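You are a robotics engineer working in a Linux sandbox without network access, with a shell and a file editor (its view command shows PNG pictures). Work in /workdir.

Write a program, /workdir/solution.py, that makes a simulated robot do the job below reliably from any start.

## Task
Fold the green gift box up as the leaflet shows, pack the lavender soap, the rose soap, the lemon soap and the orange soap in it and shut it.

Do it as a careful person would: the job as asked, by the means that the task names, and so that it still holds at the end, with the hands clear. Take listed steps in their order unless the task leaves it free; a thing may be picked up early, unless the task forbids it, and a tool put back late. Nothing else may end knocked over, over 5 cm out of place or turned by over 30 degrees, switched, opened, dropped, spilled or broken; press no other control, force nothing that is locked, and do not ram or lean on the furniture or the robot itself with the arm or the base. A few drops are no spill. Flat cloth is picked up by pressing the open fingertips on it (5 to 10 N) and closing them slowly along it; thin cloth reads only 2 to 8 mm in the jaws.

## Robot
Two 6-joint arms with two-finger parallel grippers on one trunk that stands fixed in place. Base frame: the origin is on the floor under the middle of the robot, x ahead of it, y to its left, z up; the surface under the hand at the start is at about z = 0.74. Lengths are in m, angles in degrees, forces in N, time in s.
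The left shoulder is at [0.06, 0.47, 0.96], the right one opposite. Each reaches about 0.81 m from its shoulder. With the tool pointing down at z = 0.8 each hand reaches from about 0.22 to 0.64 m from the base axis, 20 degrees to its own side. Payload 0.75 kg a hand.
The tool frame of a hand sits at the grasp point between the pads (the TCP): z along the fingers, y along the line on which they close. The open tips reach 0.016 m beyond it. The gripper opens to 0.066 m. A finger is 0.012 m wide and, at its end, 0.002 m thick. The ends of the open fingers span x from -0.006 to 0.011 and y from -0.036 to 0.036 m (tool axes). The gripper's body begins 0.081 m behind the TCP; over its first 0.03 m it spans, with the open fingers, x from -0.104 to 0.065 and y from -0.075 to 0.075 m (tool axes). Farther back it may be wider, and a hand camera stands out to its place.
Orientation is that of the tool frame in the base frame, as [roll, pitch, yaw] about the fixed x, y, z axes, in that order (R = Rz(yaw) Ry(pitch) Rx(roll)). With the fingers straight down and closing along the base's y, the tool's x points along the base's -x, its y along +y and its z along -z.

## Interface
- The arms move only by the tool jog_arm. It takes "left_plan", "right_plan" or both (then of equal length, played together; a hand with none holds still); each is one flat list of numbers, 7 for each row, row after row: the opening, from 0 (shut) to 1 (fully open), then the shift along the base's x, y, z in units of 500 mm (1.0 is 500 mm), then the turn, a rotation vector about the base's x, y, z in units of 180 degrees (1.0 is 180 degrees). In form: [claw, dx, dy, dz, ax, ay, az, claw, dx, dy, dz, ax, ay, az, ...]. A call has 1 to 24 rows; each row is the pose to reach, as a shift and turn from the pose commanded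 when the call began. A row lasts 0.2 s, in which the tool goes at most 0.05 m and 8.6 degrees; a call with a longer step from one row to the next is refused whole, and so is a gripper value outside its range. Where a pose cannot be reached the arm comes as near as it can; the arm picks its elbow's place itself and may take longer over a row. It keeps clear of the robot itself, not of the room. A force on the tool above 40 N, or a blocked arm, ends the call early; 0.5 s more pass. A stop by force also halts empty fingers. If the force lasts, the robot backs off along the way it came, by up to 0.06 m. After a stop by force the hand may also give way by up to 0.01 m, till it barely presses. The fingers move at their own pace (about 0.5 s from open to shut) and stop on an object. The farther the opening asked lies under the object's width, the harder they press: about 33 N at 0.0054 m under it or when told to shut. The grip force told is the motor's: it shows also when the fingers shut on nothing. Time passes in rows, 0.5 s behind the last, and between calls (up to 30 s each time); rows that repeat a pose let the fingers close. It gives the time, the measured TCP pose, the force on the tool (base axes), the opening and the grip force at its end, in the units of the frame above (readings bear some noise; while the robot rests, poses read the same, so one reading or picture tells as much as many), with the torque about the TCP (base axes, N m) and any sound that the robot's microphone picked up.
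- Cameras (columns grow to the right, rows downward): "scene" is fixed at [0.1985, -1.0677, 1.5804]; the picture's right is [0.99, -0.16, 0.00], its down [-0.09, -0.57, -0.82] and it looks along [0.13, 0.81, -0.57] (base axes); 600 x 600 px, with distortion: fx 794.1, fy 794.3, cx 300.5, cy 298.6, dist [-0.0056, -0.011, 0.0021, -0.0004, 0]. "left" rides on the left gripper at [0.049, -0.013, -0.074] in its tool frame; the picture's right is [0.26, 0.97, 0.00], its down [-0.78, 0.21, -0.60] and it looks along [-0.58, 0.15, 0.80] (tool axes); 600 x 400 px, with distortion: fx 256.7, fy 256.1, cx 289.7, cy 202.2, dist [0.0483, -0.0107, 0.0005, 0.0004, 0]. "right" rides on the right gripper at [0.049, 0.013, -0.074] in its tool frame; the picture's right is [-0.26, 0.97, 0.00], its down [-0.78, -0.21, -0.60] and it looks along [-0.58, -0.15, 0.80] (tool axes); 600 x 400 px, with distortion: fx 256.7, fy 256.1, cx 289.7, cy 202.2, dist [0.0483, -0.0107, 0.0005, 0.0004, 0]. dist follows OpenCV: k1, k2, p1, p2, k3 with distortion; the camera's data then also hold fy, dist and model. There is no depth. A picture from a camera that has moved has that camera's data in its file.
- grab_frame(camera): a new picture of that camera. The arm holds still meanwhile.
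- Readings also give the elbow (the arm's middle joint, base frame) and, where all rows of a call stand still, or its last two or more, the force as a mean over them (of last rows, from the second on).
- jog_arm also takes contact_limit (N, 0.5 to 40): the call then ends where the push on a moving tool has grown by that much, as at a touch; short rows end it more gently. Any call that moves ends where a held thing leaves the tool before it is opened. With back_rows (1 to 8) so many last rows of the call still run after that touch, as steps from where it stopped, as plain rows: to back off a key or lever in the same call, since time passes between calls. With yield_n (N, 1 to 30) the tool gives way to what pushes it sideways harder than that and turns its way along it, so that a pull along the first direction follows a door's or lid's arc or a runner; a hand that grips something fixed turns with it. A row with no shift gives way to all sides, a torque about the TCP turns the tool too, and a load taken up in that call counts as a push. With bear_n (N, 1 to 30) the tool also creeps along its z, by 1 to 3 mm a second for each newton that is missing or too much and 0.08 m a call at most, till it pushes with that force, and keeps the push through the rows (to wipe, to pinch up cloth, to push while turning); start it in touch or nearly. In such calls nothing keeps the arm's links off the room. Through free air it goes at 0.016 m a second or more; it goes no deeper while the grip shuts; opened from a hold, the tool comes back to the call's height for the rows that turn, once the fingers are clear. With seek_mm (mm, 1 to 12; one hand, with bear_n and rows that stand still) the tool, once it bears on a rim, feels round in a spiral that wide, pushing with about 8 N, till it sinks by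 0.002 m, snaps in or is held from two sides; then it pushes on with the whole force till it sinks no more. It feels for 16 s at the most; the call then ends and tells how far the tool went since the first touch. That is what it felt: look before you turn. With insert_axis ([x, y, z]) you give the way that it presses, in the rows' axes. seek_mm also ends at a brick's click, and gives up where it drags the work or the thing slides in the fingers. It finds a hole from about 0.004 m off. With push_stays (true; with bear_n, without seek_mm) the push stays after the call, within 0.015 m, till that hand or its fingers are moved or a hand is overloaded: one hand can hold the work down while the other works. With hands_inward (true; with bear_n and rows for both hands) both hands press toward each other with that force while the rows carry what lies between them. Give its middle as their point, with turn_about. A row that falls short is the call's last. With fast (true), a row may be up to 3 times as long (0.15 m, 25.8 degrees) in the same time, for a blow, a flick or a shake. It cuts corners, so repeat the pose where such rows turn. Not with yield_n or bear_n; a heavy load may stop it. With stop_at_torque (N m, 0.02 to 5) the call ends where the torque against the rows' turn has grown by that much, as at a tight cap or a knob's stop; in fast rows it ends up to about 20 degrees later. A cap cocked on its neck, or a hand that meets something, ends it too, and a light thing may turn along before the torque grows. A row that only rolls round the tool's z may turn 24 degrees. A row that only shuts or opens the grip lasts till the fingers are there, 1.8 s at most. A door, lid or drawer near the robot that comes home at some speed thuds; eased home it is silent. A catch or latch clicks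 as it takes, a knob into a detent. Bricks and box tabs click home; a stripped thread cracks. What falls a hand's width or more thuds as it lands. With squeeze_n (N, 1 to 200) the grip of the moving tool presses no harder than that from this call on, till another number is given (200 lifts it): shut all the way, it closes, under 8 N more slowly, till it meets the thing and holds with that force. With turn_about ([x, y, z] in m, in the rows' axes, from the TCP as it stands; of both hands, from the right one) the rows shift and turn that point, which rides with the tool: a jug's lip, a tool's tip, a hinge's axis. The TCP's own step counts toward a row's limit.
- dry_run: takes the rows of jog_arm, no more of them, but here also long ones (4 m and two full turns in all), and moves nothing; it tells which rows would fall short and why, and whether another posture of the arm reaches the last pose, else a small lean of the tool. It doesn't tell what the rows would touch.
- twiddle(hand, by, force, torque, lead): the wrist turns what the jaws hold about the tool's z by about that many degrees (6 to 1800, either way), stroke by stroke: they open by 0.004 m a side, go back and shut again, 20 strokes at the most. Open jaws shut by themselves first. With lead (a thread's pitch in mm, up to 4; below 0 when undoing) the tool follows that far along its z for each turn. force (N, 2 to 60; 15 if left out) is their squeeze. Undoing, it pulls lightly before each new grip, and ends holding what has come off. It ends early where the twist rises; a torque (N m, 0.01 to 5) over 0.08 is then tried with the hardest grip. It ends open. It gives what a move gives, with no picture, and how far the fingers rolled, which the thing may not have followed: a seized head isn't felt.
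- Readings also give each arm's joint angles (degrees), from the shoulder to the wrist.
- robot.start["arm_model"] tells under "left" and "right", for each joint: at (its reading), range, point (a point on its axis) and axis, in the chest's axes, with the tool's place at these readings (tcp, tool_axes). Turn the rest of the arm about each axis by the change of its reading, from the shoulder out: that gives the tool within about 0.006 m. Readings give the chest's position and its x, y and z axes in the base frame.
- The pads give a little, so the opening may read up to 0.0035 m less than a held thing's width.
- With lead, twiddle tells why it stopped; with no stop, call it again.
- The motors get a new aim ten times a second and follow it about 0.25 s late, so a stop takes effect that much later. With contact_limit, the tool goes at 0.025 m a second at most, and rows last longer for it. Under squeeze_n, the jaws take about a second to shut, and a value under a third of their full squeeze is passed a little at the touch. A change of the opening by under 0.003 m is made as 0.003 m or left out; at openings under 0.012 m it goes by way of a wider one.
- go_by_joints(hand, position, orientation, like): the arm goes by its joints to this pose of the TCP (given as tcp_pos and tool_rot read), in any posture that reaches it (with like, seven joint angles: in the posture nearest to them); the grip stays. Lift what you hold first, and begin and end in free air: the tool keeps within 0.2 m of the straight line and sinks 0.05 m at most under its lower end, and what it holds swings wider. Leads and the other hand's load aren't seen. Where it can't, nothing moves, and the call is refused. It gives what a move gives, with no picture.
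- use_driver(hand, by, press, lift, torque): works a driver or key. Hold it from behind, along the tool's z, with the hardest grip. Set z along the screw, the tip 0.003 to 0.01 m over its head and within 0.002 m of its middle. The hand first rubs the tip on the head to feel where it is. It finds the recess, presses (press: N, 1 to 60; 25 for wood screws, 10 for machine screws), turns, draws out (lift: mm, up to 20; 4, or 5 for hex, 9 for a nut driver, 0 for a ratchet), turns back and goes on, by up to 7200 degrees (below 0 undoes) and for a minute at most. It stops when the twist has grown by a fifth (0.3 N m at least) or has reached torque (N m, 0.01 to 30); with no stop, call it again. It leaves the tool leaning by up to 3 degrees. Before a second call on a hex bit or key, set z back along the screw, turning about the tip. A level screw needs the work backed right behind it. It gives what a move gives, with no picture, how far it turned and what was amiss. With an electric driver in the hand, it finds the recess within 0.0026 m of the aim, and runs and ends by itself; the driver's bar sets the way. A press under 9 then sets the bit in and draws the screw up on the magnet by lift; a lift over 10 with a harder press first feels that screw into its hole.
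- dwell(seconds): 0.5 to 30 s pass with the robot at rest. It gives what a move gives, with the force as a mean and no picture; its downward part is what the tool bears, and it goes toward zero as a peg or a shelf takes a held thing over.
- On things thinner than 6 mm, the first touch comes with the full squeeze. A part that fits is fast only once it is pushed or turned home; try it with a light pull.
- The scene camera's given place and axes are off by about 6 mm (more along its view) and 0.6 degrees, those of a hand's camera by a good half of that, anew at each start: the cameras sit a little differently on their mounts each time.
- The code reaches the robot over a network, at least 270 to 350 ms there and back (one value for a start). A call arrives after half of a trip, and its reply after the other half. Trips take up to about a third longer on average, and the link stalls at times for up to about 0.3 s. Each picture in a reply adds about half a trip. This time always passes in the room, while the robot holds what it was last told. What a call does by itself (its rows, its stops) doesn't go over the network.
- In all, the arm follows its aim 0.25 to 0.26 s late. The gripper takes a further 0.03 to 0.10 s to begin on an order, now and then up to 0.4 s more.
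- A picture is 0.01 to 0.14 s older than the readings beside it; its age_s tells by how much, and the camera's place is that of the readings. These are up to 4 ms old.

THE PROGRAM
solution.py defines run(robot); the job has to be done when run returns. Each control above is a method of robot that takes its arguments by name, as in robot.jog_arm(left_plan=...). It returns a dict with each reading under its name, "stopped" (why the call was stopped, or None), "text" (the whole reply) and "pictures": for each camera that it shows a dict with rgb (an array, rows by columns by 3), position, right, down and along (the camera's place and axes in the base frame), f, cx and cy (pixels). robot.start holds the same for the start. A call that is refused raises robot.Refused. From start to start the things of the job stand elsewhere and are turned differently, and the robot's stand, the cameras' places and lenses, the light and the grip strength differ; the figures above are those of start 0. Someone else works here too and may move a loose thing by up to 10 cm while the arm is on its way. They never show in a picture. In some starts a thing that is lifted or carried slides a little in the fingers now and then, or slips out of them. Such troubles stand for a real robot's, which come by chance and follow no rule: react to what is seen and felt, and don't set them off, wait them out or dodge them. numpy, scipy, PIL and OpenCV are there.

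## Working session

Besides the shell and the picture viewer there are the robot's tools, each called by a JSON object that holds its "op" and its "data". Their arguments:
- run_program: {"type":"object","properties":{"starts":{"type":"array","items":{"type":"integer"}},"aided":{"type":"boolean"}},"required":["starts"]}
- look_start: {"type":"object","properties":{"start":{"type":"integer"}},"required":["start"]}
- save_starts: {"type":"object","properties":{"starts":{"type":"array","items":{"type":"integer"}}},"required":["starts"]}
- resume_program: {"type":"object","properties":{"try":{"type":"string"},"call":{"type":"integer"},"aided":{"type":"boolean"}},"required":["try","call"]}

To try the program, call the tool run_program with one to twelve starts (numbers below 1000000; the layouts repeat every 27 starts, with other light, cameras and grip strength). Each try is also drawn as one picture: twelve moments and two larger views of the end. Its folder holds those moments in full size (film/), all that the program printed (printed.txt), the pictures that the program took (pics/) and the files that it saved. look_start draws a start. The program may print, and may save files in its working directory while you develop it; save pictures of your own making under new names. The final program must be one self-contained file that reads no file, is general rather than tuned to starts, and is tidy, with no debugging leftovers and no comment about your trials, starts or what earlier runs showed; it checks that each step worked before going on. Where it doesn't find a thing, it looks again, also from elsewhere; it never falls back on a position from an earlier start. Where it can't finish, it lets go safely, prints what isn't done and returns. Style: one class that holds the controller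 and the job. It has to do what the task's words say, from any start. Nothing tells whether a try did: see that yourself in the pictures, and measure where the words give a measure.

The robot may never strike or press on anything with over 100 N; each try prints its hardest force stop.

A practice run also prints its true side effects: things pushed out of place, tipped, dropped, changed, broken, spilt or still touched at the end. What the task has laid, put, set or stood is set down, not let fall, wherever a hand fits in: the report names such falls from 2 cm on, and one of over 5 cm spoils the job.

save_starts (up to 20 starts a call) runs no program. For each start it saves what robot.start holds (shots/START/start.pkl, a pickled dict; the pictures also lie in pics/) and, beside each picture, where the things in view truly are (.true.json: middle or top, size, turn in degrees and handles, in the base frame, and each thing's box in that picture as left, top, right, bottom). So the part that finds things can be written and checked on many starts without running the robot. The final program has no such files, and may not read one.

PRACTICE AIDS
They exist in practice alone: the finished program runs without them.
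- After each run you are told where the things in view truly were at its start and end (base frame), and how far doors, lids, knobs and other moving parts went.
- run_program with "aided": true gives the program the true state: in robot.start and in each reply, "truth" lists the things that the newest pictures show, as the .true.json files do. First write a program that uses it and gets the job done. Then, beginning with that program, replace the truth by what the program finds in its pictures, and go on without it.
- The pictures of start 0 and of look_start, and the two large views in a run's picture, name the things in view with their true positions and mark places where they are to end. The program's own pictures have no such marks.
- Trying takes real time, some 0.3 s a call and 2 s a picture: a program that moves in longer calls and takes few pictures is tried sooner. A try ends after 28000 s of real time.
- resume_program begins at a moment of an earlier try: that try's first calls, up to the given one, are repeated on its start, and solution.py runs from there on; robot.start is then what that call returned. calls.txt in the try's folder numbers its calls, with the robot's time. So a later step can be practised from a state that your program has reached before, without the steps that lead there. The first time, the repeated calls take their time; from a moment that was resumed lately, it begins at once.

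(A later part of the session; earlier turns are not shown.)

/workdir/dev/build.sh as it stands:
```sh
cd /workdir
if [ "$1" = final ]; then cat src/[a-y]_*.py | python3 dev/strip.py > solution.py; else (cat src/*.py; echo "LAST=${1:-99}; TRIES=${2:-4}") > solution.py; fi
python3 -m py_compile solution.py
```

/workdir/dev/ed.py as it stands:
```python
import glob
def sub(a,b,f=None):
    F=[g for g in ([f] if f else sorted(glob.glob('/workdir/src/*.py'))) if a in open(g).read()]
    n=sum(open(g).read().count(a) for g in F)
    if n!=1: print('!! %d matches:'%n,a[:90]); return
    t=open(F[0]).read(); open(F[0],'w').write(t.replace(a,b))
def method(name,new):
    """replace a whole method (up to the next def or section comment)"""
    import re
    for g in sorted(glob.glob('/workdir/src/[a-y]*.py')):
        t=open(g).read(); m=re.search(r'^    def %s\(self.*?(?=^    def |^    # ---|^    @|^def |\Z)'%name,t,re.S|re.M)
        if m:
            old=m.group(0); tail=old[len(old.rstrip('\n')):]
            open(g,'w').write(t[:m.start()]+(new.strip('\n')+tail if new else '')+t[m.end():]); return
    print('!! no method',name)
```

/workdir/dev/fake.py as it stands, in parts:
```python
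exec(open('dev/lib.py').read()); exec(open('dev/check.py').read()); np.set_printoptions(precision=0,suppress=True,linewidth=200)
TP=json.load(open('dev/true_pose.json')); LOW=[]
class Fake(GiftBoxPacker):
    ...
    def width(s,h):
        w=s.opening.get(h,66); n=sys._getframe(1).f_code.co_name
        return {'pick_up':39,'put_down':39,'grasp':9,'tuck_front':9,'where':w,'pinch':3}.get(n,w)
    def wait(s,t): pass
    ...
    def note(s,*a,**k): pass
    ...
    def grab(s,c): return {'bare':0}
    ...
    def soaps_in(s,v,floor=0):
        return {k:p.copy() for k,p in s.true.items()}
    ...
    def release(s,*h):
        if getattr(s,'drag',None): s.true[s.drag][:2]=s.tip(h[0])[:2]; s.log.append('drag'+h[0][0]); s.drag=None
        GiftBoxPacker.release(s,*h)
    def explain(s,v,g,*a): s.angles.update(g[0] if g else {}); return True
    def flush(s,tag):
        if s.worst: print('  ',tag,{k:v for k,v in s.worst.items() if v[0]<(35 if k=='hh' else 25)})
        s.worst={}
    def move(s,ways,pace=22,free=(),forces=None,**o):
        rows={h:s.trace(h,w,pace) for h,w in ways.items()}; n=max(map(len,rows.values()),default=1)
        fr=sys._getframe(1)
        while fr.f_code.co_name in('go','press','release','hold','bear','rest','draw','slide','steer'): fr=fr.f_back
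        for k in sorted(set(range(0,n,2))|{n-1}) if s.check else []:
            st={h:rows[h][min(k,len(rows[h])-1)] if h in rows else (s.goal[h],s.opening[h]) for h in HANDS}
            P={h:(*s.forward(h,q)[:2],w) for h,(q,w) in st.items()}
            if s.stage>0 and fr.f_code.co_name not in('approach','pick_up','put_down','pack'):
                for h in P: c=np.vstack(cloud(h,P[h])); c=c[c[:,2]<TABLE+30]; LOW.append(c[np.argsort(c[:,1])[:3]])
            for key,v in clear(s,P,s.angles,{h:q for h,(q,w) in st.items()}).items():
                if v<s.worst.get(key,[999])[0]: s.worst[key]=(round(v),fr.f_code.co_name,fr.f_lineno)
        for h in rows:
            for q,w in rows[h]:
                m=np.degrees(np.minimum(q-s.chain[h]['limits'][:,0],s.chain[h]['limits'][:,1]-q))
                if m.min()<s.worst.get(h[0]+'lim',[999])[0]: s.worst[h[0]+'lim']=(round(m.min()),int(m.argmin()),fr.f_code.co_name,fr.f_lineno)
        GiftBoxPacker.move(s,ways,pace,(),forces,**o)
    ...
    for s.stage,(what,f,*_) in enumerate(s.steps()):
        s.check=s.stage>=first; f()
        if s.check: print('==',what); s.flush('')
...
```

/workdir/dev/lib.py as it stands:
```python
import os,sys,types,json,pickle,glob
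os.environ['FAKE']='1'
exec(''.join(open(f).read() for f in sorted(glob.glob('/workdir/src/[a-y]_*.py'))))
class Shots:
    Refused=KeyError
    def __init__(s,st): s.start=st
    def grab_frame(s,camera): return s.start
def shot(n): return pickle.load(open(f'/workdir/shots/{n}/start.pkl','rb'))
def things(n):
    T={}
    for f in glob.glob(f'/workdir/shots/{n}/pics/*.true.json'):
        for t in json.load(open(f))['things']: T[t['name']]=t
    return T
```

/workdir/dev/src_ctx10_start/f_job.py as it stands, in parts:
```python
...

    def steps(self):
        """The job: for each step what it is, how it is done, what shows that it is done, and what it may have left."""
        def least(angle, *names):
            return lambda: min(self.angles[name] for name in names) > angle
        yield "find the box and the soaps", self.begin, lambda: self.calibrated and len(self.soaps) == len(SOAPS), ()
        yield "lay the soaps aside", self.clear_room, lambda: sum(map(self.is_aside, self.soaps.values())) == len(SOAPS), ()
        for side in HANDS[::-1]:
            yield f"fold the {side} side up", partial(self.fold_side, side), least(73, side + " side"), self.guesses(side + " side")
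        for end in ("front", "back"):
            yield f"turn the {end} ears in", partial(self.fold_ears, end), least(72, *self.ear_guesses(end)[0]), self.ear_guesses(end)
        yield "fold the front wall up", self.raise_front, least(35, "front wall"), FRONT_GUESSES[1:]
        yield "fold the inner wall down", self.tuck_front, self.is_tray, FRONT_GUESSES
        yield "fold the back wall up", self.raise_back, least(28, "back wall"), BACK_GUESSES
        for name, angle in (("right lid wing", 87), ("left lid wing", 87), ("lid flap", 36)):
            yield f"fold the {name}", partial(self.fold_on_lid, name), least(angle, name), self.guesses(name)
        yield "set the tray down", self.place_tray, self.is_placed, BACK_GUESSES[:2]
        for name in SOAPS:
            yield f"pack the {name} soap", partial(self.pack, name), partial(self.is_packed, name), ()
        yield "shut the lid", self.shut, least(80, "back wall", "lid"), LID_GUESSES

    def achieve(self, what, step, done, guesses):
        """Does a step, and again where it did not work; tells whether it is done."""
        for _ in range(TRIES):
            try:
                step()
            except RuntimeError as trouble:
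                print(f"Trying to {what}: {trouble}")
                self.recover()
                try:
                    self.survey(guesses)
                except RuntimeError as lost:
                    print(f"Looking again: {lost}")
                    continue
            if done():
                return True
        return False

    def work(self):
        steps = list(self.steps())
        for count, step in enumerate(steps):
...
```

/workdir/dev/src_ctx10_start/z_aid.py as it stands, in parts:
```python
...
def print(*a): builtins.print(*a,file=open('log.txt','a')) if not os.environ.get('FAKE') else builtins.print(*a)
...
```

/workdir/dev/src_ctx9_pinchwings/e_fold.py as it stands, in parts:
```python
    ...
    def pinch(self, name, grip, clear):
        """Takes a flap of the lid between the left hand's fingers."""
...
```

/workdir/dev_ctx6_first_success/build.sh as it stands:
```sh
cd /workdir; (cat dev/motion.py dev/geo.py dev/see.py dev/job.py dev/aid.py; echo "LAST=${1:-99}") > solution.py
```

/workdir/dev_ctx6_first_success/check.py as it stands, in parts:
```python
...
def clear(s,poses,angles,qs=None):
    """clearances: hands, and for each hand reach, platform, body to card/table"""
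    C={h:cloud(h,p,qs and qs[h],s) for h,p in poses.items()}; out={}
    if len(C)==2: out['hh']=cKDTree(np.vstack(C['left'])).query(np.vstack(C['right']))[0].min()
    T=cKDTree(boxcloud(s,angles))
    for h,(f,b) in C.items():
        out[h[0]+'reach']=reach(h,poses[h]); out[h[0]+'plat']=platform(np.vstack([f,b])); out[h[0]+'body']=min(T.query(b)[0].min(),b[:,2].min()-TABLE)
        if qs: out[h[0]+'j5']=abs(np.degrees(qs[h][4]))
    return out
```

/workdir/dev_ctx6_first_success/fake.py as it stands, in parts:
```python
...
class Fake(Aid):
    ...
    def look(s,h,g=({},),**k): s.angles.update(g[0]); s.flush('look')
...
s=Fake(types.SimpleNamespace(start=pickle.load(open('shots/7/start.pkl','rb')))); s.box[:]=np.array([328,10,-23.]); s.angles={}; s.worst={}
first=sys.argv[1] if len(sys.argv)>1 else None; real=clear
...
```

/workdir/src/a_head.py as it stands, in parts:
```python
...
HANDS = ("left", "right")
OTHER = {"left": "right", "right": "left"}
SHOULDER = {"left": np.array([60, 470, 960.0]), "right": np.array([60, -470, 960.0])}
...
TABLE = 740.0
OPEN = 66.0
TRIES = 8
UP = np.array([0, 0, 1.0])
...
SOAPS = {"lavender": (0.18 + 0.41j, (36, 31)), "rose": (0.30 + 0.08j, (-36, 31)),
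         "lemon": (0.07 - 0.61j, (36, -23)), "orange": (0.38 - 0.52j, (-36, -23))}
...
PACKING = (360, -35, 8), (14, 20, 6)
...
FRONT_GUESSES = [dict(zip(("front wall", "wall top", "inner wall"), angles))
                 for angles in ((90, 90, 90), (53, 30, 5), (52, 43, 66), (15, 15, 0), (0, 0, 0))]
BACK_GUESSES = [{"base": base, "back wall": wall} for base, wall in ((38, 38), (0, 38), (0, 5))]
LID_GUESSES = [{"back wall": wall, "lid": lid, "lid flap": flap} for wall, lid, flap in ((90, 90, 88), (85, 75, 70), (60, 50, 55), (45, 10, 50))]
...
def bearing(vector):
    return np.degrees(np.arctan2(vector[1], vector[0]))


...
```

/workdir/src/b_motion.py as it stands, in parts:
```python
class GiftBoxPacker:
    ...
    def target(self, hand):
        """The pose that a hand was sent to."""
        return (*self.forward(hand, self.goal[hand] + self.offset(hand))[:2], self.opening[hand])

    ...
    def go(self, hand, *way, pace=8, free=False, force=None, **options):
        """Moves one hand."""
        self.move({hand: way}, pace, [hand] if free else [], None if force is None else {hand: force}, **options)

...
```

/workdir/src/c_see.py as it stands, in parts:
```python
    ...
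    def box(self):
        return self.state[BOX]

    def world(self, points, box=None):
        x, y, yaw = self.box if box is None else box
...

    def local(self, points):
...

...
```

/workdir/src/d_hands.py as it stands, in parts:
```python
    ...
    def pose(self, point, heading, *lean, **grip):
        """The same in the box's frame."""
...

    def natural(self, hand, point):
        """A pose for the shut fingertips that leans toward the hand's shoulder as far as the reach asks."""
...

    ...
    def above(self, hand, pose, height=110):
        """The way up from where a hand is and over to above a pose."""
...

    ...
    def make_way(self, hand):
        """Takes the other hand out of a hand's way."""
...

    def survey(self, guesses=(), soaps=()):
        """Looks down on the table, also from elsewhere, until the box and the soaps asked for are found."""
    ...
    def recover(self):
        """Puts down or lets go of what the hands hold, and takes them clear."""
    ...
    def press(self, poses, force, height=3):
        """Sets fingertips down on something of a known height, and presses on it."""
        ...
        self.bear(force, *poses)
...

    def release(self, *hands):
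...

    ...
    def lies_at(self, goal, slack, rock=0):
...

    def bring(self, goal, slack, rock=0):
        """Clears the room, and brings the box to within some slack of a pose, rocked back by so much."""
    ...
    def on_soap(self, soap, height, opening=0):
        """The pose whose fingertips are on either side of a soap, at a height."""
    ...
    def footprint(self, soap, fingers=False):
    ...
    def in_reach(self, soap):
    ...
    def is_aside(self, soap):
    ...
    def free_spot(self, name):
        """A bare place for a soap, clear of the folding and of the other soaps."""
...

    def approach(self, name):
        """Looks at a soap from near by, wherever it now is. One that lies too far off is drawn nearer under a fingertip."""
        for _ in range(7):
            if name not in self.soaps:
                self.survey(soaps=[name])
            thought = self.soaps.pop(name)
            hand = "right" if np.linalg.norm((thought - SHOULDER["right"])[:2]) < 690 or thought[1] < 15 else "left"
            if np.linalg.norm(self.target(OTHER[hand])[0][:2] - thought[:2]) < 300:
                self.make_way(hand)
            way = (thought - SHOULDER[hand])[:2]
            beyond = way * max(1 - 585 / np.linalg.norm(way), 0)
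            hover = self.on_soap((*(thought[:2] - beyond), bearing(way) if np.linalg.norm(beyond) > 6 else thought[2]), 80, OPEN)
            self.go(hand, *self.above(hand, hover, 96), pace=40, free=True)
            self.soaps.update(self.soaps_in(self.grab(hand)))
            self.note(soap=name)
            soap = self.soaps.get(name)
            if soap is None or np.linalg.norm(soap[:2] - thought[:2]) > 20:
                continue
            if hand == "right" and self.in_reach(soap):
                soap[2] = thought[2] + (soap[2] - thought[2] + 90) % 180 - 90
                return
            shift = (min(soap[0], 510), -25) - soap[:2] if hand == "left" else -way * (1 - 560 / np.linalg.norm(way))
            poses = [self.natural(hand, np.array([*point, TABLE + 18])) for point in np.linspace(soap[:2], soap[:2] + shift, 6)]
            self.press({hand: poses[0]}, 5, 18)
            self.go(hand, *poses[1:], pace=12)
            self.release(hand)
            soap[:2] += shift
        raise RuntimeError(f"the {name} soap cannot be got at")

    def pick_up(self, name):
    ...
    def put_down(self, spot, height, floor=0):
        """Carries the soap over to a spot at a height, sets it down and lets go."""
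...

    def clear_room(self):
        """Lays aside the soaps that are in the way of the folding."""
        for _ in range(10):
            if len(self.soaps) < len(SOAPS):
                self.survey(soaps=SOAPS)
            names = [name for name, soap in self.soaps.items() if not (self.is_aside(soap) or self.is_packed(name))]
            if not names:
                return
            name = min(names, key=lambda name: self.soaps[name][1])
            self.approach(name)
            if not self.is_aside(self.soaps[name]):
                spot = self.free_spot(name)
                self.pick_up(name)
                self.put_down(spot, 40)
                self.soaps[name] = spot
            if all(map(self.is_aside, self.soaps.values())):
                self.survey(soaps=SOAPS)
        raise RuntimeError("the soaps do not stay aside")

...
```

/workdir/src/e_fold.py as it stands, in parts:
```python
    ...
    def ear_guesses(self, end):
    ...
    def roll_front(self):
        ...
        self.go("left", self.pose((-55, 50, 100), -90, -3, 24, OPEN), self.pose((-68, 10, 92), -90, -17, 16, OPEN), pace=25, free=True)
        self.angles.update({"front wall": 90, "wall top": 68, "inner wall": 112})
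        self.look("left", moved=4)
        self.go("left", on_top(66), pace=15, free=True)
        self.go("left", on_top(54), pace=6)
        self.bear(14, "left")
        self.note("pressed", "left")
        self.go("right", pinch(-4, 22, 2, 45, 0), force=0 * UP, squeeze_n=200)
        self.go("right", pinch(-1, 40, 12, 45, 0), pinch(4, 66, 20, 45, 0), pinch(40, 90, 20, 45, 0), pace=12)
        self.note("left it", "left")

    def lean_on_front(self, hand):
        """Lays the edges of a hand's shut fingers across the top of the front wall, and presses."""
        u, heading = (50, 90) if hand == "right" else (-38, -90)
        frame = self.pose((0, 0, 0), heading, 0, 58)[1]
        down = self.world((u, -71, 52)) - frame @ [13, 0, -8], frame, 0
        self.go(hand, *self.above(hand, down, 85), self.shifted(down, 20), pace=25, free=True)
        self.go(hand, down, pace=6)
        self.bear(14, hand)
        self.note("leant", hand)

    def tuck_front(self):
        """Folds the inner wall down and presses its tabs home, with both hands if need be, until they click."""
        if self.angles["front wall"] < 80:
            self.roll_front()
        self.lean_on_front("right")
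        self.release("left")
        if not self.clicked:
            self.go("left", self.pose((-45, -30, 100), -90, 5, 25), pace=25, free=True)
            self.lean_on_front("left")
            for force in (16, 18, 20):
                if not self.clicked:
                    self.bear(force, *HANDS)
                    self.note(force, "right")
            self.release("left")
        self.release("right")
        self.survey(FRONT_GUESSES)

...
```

```bash
cd /workdir && python3 - <<'E'
exec(open('dev/ed.py').read())
method('approach','''
    def is_inside(self, soap):
        return bool(self.locked) and (np.abs(self.local((*soap[:2], 0))[:2]) < (86, 76)).all()

    def is_packed(self, name):
        soap = self.soaps.get(name)
        return soap is not None and self.is_inside(soap) and (np.abs(self.local((*soap[:2], 0))[:2] - SOAPS[name][1]) < 9).all()

    def elbow_room(self, name):
        """The least shift of a soap that leaves room for the fingers beside the other soaps and the tray."""
        others = np.vstack([self.footprint(soap) for other, soap in self.soaps.items() if other != name] + [1e4 * UP])
        for shift in sorted(np.mgrid[-80:81:16, -80:81:16].reshape(2, -1).T, key=np.linalg.norm):
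            soap = self.soaps[name] + [*shift, 0]
            fingers = self.footprint(soap, True)[-2:] * 0.9 + 0.1 * self.world((0, 0, 0), soap)
            if (self.in_reach(soap) and cdist(fingers, others).min() > 8
                    and not (self.locked and (np.abs(self.local(self.footprint(soap, True))[:, :2]) < (100, 92)).all(1).any())):
                return 1.4 * shift
        raise RuntimeError(f"the {name} soap is hemmed in")

    def drag(self, hand, soap, shift, floor=0):
        """Draws a soap along under a fingertip."""
        poses = [self.natural(hand, np.array([*point, TABLE + floor + 18])) for point in np.linspace(soap[:2], soap[:2] + shift, 6)]
        self.press({hand: poses[0]}, 6, floor + 18)
        self.go(hand, *poses[1:], pace=12)
        self.release(hand)
        soap[:2] += shift

    def approach(self, name):
        """Looks at a soap from near by, wherever it now is. One that the right hand cannot take as it lies is drawn to
        where it can, unless it is in the tray."""
        for _ in range(7):
            if name not in self.soaps:
                self.survey(soaps=[name])
            thought = self.soaps.pop(name)
            hand = "right" if np.linalg.norm((thought - SHOULDER["right"])[:2]) < 690 or thought[1] < 15 else "left"
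            if np.linalg.norm(self.target(OTHER[hand])[0][:2] - thought[:2]) < 300:
                self.make_way(hand)
            way = (thought - SHOULDER[hand])[:2]
            beyond = way * max(1 - 585 / np.linalg.norm(way), 0)
            hover = self.on_soap((*(thought[:2] - beyond), bearing(way) if np.linalg.norm(beyond) > 6 else thought[2]), 80, OPEN)
            self.go(hand, *self.above(hand, hover, 96), pace=40, free=True)
            self.soaps.update(self.soaps_in(self.grab(hand)))
            self.note(soap=name)
            soap = self.soaps.get(name)
            if soap is None or np.linalg.norm(soap[:2] - thought[:2]) > 20:
                continue
            if self.is_inside(soap):
                return
            if hand == "left":
                self.drag(hand, soap, (min(soap[0], 510), -25) - soap[:2])
            elif not self.in_reach(soap):
                self.drag(hand, soap, -way * (1 - 560 / np.linalg.norm(way)))
            elif self.elbow_room(name).any():
                self.drag(hand, soap, self.elbow_room(name))
            else:
                soap[2] = thought[2] + (soap[2] - thought[2] + 90) % 180 - 90
                return
        raise RuntimeError(f"the {name} soap cannot be got at")
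''')
t=open('src/d_hands.py').read()
a=t.index('    def clear_room(self)')
t=t[:a]+'''    def in_the_way(self):
        return [name for name, soap in self.soaps.items() if not (self.is_aside(soap) or self.is_inside(soap))]

    def clear_room(self):
        """Lays aside the soaps that are in the way of the folding."""
        for _ in range(10):
            if len(self.soaps) < len(SOAPS):
                self.survey(soaps=SOAPS)
            if not self.in_the_way():
                return
            name = min(self.in_the_way(), key=lambda name: self.soaps[name][1])
            self.approach(name)
            if name in self.in_the_way():
                spot = self.free_spot(name)
                self.pick_up(name)
                self.put_down(spot, 40)
                self.soaps[name] = spot
            if not self.in_the_way():
                self.survey(soaps=SOAPS)
        raise RuntimeError("the soaps do not stay aside")

    def look_inside(self):
        """Sees where the soaps lie in the tray; one that is not seen there has to be found again."""
        self.go("right", *self.above("right", self.pose((-40, 10, 130), 0, opening=OPEN), 100), pace=30, free=True)
        view = self.grab("right")
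        self.explain([view], (), 4, 0.25)
        self.soaps = {name: soap for name, soap in self.soaps.items() if not self.is_inside(soap)}
        self.soaps.update(self.soaps_in(view, 3))
        self.note(survey=True)

    def pack(self, name):
        """Puts a soap in its place in the tray, or draws it there if it lies elsewhere in it."""
        if not self.lies_at(*PACKING):
            self.bring(*PACKING)
        self.approach(name)
        if self.is_packed(name):
            return
        if self.is_inside(self.soaps[name]):
            self.drag("right", self.soaps[name], (self.world((*SOAPS[name][1], 0)) - self.soaps[name])[:2], 3)
        else:
            self.pick_up(name)
            self.go("right", self.pose((0, -150, 45), 0), self.pose((0, -125, 80), 0), pace=30)
            self.look("right", moved=4)
            self.put_down(np.array([*self.world((*SOAPS[name][1], 0))[:2], self.box[2]]), 70, 3)
        self.look_inside()

    def pack_soaps(self):
        for name in SOAPS:
            if not self.is_packed(name):
                self.pack(name)

'''
open('src/d_hands.py','w').write(t)
method('steps','''
    def steps(self):
        """The job: for each step what it is, how it is done, what shows that it is done, and what it may have left."""
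        def least(angle, *names):
            return lambda: min(self.angles[name] for name in names) > angle
        yield "find the box and the soaps", self.begin, lambda: self.calibrated and len(self.soaps) == len(SOAPS), None
        yield "lay the soaps aside", self.clear_room, lambda: len(self.soaps) == len(SOAPS) and not self.in_the_way(), ()
        for side in HANDS[::-1]:
            yield f"fold the {side} side up", partial(self.fold_side, side), least(73, side + " side"), self.guesses(side + " side")
        for end in ("front", "back"):
            yield f"turn the {end} ears in", partial(self.fold_ears, end), least(72, *self.ear_guesses(end)[0]), self.ear_guesses(end)
        yield "fold the front wall up", self.raise_front, least(35, "front wall"), FRONT_GUESSES[1:]
        yield "fold the inner wall down", self.tuck_front, self.is_tray, FRONT_GUESSES
        yield "fold the back wall up", self.raise_back, least(28, "back wall"), BACK_GUESSES
        for name, angle in (("right lid wing", 87), ("left lid wing", 87), ("lid flap", 36), ("right lid wing", 84), ("left lid wing", 84)):
            guesses = [{**guess, "base": base} for guess in self.guesses(name) for base in (38, 0)]
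            yield f"fold the {name}", partial(self.fold_on_lid, name), least(angle, name), guesses
        yield "set the tray down", partial(self.bring, *PACKING), partial(self.lies_at, *PACKING), BACK_GUESSES[:2]
        yield "pack the soaps", self.pack_soaps, lambda: all(map(self.is_packed, SOAPS)), BACK_GUESSES[:2]
        yield "shut the lid", self.shut, least(80, "back wall", "lid"), LID_GUESSES
''')
method('achieve','''
    def achieve(self, what, step, done, guesses):
        """Does a step, and again where it did not work; tells whether it is done. After any trouble it looks first."""
        troubled = False
        for _ in range(TRIES):
            try:
                if troubled and self.calibrated:
                    self.survey(guesses)
                troubled = False
                if not done():
                    step()
                if done():
                    return True
            except RuntimeError as trouble:
                print(f"Trying to {what}: {trouble}")
                self.recover()
                troubled = True
        return False
''')
sub('len(self.soaps) == len(SOAPS), None','len(self.soaps) == len(SOAPS), ()')
sub('''        self.self''','x') if 0 else None
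E
cat > dev/strip.py <<'E'
import sys,re
out=[l for l in sys.stdin.read().split('\n') if not re.match(r'\s*self\.(note|snap)\(',l)]
t='\n'.join(out)
assert 'self.note' not in t and 'self.snap' not in t
sys.stdout.write(t.rstrip('\n')+'\n')
E
sed -i "s/return {'pick_up':39,'put_down':39,'grasp':9,'tuck_front':9/return {'pick_up':39,'put_down':39,'grasp':9,'roll_front':9/; s/'draw','slide','steer')/'draw','slide','steer','drag')/" dev/fake.py
sed -i "s/    def explain(s,v,g,\*a): s.angles.update(g\[0\] if g else {}); return True/    def explain(s,v,g,*a):\n        s.angles.update(g[0] if g and sys._getframe(2).f_code.co_name!='bring' else {}); return True/" dev/fake.py
sed -i "s/s.check=s.stage>=first; f()/s.check=s.stage>=first\n        if s.stage==0 or not _[0](): f()\n        s.clicked=True/" dev/fake.py
python3 dev/fake.py 7 2>&1 | cut -c1-420
```

```text
== fold the inner wall down
    {'hh': (17, 'lean_on_front', 1180), 'rbody': (2, 'roll_front', 1152), 'llim': (19, 1, 'tuck_front', 1198), 'rlim': (12, 1, 'persist', 1123)}
== fold the back wall up
    {'lreach': (17, 'raise_back', 1222), 'lbody': (0, 'raise_back', 1221), 'llim': (12, 1, 'raise_back', 1222), 'rlim': (14, 1, 'let_go', 769)}
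== fold the right lid wing
    {'hh': (24, 'survey', 653), 'rbody': (19, 'fold_over', 1016), 'llim': (11, 1, 'fold_over', 1034)}
== fold the left lid wing
    {'hh': (25, 'fold_over', 1041), 'rj5': (16, 'fold_over', 1034), 'llim': (10, 1, 'fold_over', 1043)}
== fold the lid flap
    {'hh': (23, 'fold_over', 1034), 'lj5': (18, 'fold_over', 1041), 'rbody': (13, 'pry', 992), 'rj5': (20, 'fold_over', 1043)}
== fold the right lid wing
== fold the left lid wing
== set the tray down
    {'rbody': (0, 'carry', 777), 'rj5': (24, 'carry', 778)}
== pack the soaps
    {'rreach': (16, 'put_down', 905), 'rlim': (9, 1, 'put_down', 903)}
== shut the lid
    {'hh': (27, 'shut', 1258), 'lbody': (1, 'shut', 1255), 'lj5': (24, 'shut', 1255), 'rbody': (21, 'shut', 1273), 'rlim': (23, 1, 'shut', 1258)}
[(200, np.float64(0.0)), (250, np.float64(-27.0)), (300, np.float64(-20.0)), (350, np.float64(-219.0)), (400, np.float64(-216.0)), (450, np.float64(-209.0)), (500, np.float64(0.0)), (550, np.float64(0.0))]
```

```bash
cd /workdir && python3 - <<'E'
t=open('dev/check.py').read()
t=t.replace("""    if len(C)==2: out['hh']=cKDTree(np.vstack(C['left'])).query(np.vstack(C['right']))[0].min()
""","""    if len(C)==2:
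        L,R=np.vstack(C['left']),np.vstack(C['right']); d,i=cKDTree(L).query(R); j=d.argmin(); out['hh']=d[j]
        s.where=tuple(((P-poses[h][0])@poses[h][1]).round().astype(int).tolist() for h,P in (('left',L[i[j]]),('right',R[j])))
""")
open('dev/check.py','w').write(t)
t=open('dev/fake.py').read()
t=t.replace("s.worst[key]=(round(v),fr.f_code.co_name,fr.f_lineno)","s.worst[key]=(round(v),fr.f_code.co_name,fr.f_lineno)+((k,n,s.where) if key=='hh' else ())")
t=t.replace("{k:v for k,v in s.worst.items() if v[0]<(35 if k=='hh' else 25)}","{k:v for k,v in s.worst.items() if v[0]<(36 if k=='hh' else 8 if 'lim' in k else 22)}")
t=t[:t.index("    if LOW:")]
open('dev/fake.py','w').write(t)
E
python3 dev/fake.py 2 2>&1 | cut -c1-420; cat src/[a-y]*.py | sed -n '1016p;1034p;1041p;1043p;1180p;1255p;1258p' | cut -c1-150
```

```text
== fold the right side up
    {'hh': (22, 'survey', 653, 2, 15, ([-35, -75, -72], [-35, 75, -86]))}
== fold the left side up
    {'hh': (22, 'fold_over', 1034, 0, 7, ([65, 1, -75], [-1, -55, -32])), 'lbody': (18, 'fold_over', 1016), 'rplat': (16, 'fold_over', 1024), 'rj5': (17, 'fold_over', 1034)}
== turn the front ears in
    {'rbody': (21, 'fold_ears', 1071), 'rj5': (21, 'fold_ears', 1070)}
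== turn the back ears in
    {'lplat': (17, 'fold_ears', 1070), 'lj5': (18, 'fold_ears', 1071)}
== fold the front wall up
    {'hh': (30, 'raise_front', 1108, 1, 2, ([12, -75, -72], [17, 60, -36])), 'lbody': (20, 'raise_front', 1115)}
== fold the inner wall down
    {'hh': (17, 'lean_on_front', 1180, 8, 19, ([-35, 75, -72], [20, 75, -72])), 'rbody': (2, 'roll_front', 1152)}
== fold the back wall up
    {'lreach': (17, 'raise_back', 1222), 'lbody': (0, 'raise_back', 1221)}
== fold the right lid wing
    {'hh': (24, 'survey', 653, 2, 15, ([-35, -75, -72], [-35, 75, -79])), 'rbody': (19, 'fold_over', 1016)}
== fold the left lid wing
    {'hh': (25, 'fold_over', 1041, 4, 12, ([65, 1, -75], [-1, -56, -32])), 'rj5': (16, 'fold_over', 1034)}
== fold the lid flap
    {'hh': (23, 'fold_over', 1034, 2, 5, ([17, -57, -36], [4, 75, -72])), 'lj5': (18, 'fold_over', 1041), 'rbody': (13, 'pry', 992), 'rj5': (20, 'fold_over', 1043)}
== fold the right lid wing
== fold the left lid wing
== set the tray down
    {'rbody': (0, 'carry', 777)}
== pack the soaps
    {'rreach': (16, 'put_down', 905)}
== shut the lid
    {'hh': (27, 'shut', 1258, 25, 26, ([-35, -75, -100], [-35, 75, -72])), 'lbody': (1, 'shut', 1255), 'rbody': (21, 'shut', 1273)}
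        self.hold(holder, hinge - apart * way, lean, force)
        self.move({lifter: arc}, 6, forces={holder: -0.9 * force * UP})
        self.go(lifter, *arc[-2::-1], pose(0, 35 * size, 26), pose(22, width - 5, 20), pose(25, width + 30, 14), pace=10, force=0 * UP)
        self.release(holder)
        self.go(hand, *self.above(hand, down, 85), self.shifted(down, 20), pace=25, free=True)
            self.go("left", push(*step), pace=10)
        self.go("right", stop(-130, 40), stop(-150, 150), cup(55, 45, 25), pace=25, free=True)
```

```bash
cd /workdir && python3 - <<'E'
exec(open('dev/ed.py').read())
sub('''pinch(40, 90, 20, 45, 0), pace=12)
''','''pinch(40, 90, 20, 45, 0), pace=12)
        self.go("right", self.pose((70, -140, 85), 45, 0, 35), pace=25, free=True)
''')
E
python3 dev/fake.py 7 2>&1 | cut -c1-300 | head -4; sh dev/build.sh 99 4; python3 dev/fake.py park | cut -c1-100 | grep '!!\|drag'
```

```text
== fold the inner wall down
    {'hh': (20, 'roll_front', 1172, 4, 10, ([-35, 75, -72], [65, 27, -97])), 'rbody': (2, 'roll_front', 1152), 'rj5': (20, 'lean_on_front', 1181)}
== fold the back wall up
    {'lreach': (17, 'raise_back', 1223), 'lbody': (0, 'raise_back', 1222)}
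1 ro>300 la>380 dragr or>460 le>540
2 la>300 or>380 ro>460 dragr le>540
4 la>300 le>380 dragr ro>560Traceback (most recent call last):
  File "/workdir/dev/fake.py", line 58, in <module>
    try: s.begin(); s.bring((355,30,8),(10,12,4))
                    ~~~~~~~^^^^^^^^^^^^^^^^^^^^^^
  File "<string>", line 789, in bring
  File "<string>", line 918, in clear_room
  File "<string>", line 878, in approach
TypeError: 'NoneType' object is not callable
```

```bash
cd /workdir && sed -i "s/s\.drag\b/s.dragged/g; s/getattr(s,'drag',None)/getattr(s,'dragged',None)/" dev/fake.py && python3 - <<'E'
exec(open('dev/ed.py').read())
sub('''self.go("right", self.pose((70, -140, 85), 45, 0, 35), pace=25, free=True)''','''self.go("right", self.pose((85, -160, 85), 20, 0, 10), self.pose((70, -140, 80), 90, 0, 35), pace=25, free=True)''')
E
python3 dev/fake.py 7 2>&1 | cut -c1-300 | head -2; sh dev/build.sh 99 4; python3 dev/fake.py park | cut -c1-100 | grep '!!\|drag'
```

```text
== fold the inner wall down
    {'hh': (20, 'roll_front', 1172, 4, 10, ([-35, 75, -72], [65, 27, -97])), 'rbody': (2, 'roll_front', 1152)}
1 ro>300 la>380 dragr or>460 le>540
2 la>300 or>380 ro>460 dragr le>540
4 la>300 le>380 dragr ro>560
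5 ro>300 la>380 dragr or>460 dragr le>540
8 la>300 le>380 ro>460 dragr or>540
12 dragr le>300 or>380 ro>460 la>540
13 la>300 le>380 ro>460 dragr or>540
14 or>300 ro>380 le>460 dragr la>540
15 or>300 la>380 ro>460 dragr le>540
17 ro>300 la>380 le>460 dragr or>540
18 la>300 or>380 dragr le>460 ro>540
19 or>300 ro>380 dragr le>460 dragl dragr la>540
20 or>300 ro>380 dragr la>460 le>540
25 le>300 or>380 dragr la>460 ro>540
26 ro>300 or>380 dragr la>460 le>540
```

```bash
cd /workdir && python3 - <<'E'
exec(open('dev/ed.py').read())
sub('''pinch(-1, 40, 12, 45, 0), pinch(4, 66, 20, 45, 0), pinch(40, 90, 20, 45, 0), pace=12)''','''pinch(-1, 36, 18, 45, 0), pinch(6, 58, 30, 45, 0), pinch(45, 80, 30, 45, 0), pace=12)''')
E
python3 dev/fake.py 7 2>&1 | cut -c1-300 | head -2; sh dev/build.sh 99 4
```

```text
== fold the inner wall down
    {'hh': (22, 'tuck_front', 1200, 0, 1, ([-5, 8, 4], [-19, 75, -72])), 'rbody': (2, 'roll_front', 1152)}
```

```bash
cd /workdir && python3 - <<'E'
exec(open('dev/ed.py').read())
sub('(50, 90) if hand == "right"','(55, 90) if hand == "right"')
sub('self.pose((-45, -30, 100), -90, 5, 25)','self.pose((-60, -25, 95), -90, 5, 25)')
E
python3 dev/fake.py 7 2>&1 | cut -c1-300 | head -2; sh dev/build.sh 99 4
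```

```text
== fold the inner wall down
    {'hh': (23, 'tuck_front', 1200, 0, 1, ([-8, 12, -4], [-27, 75, -72])), 'rbody': (2, 'roll_front', 1152)}
```

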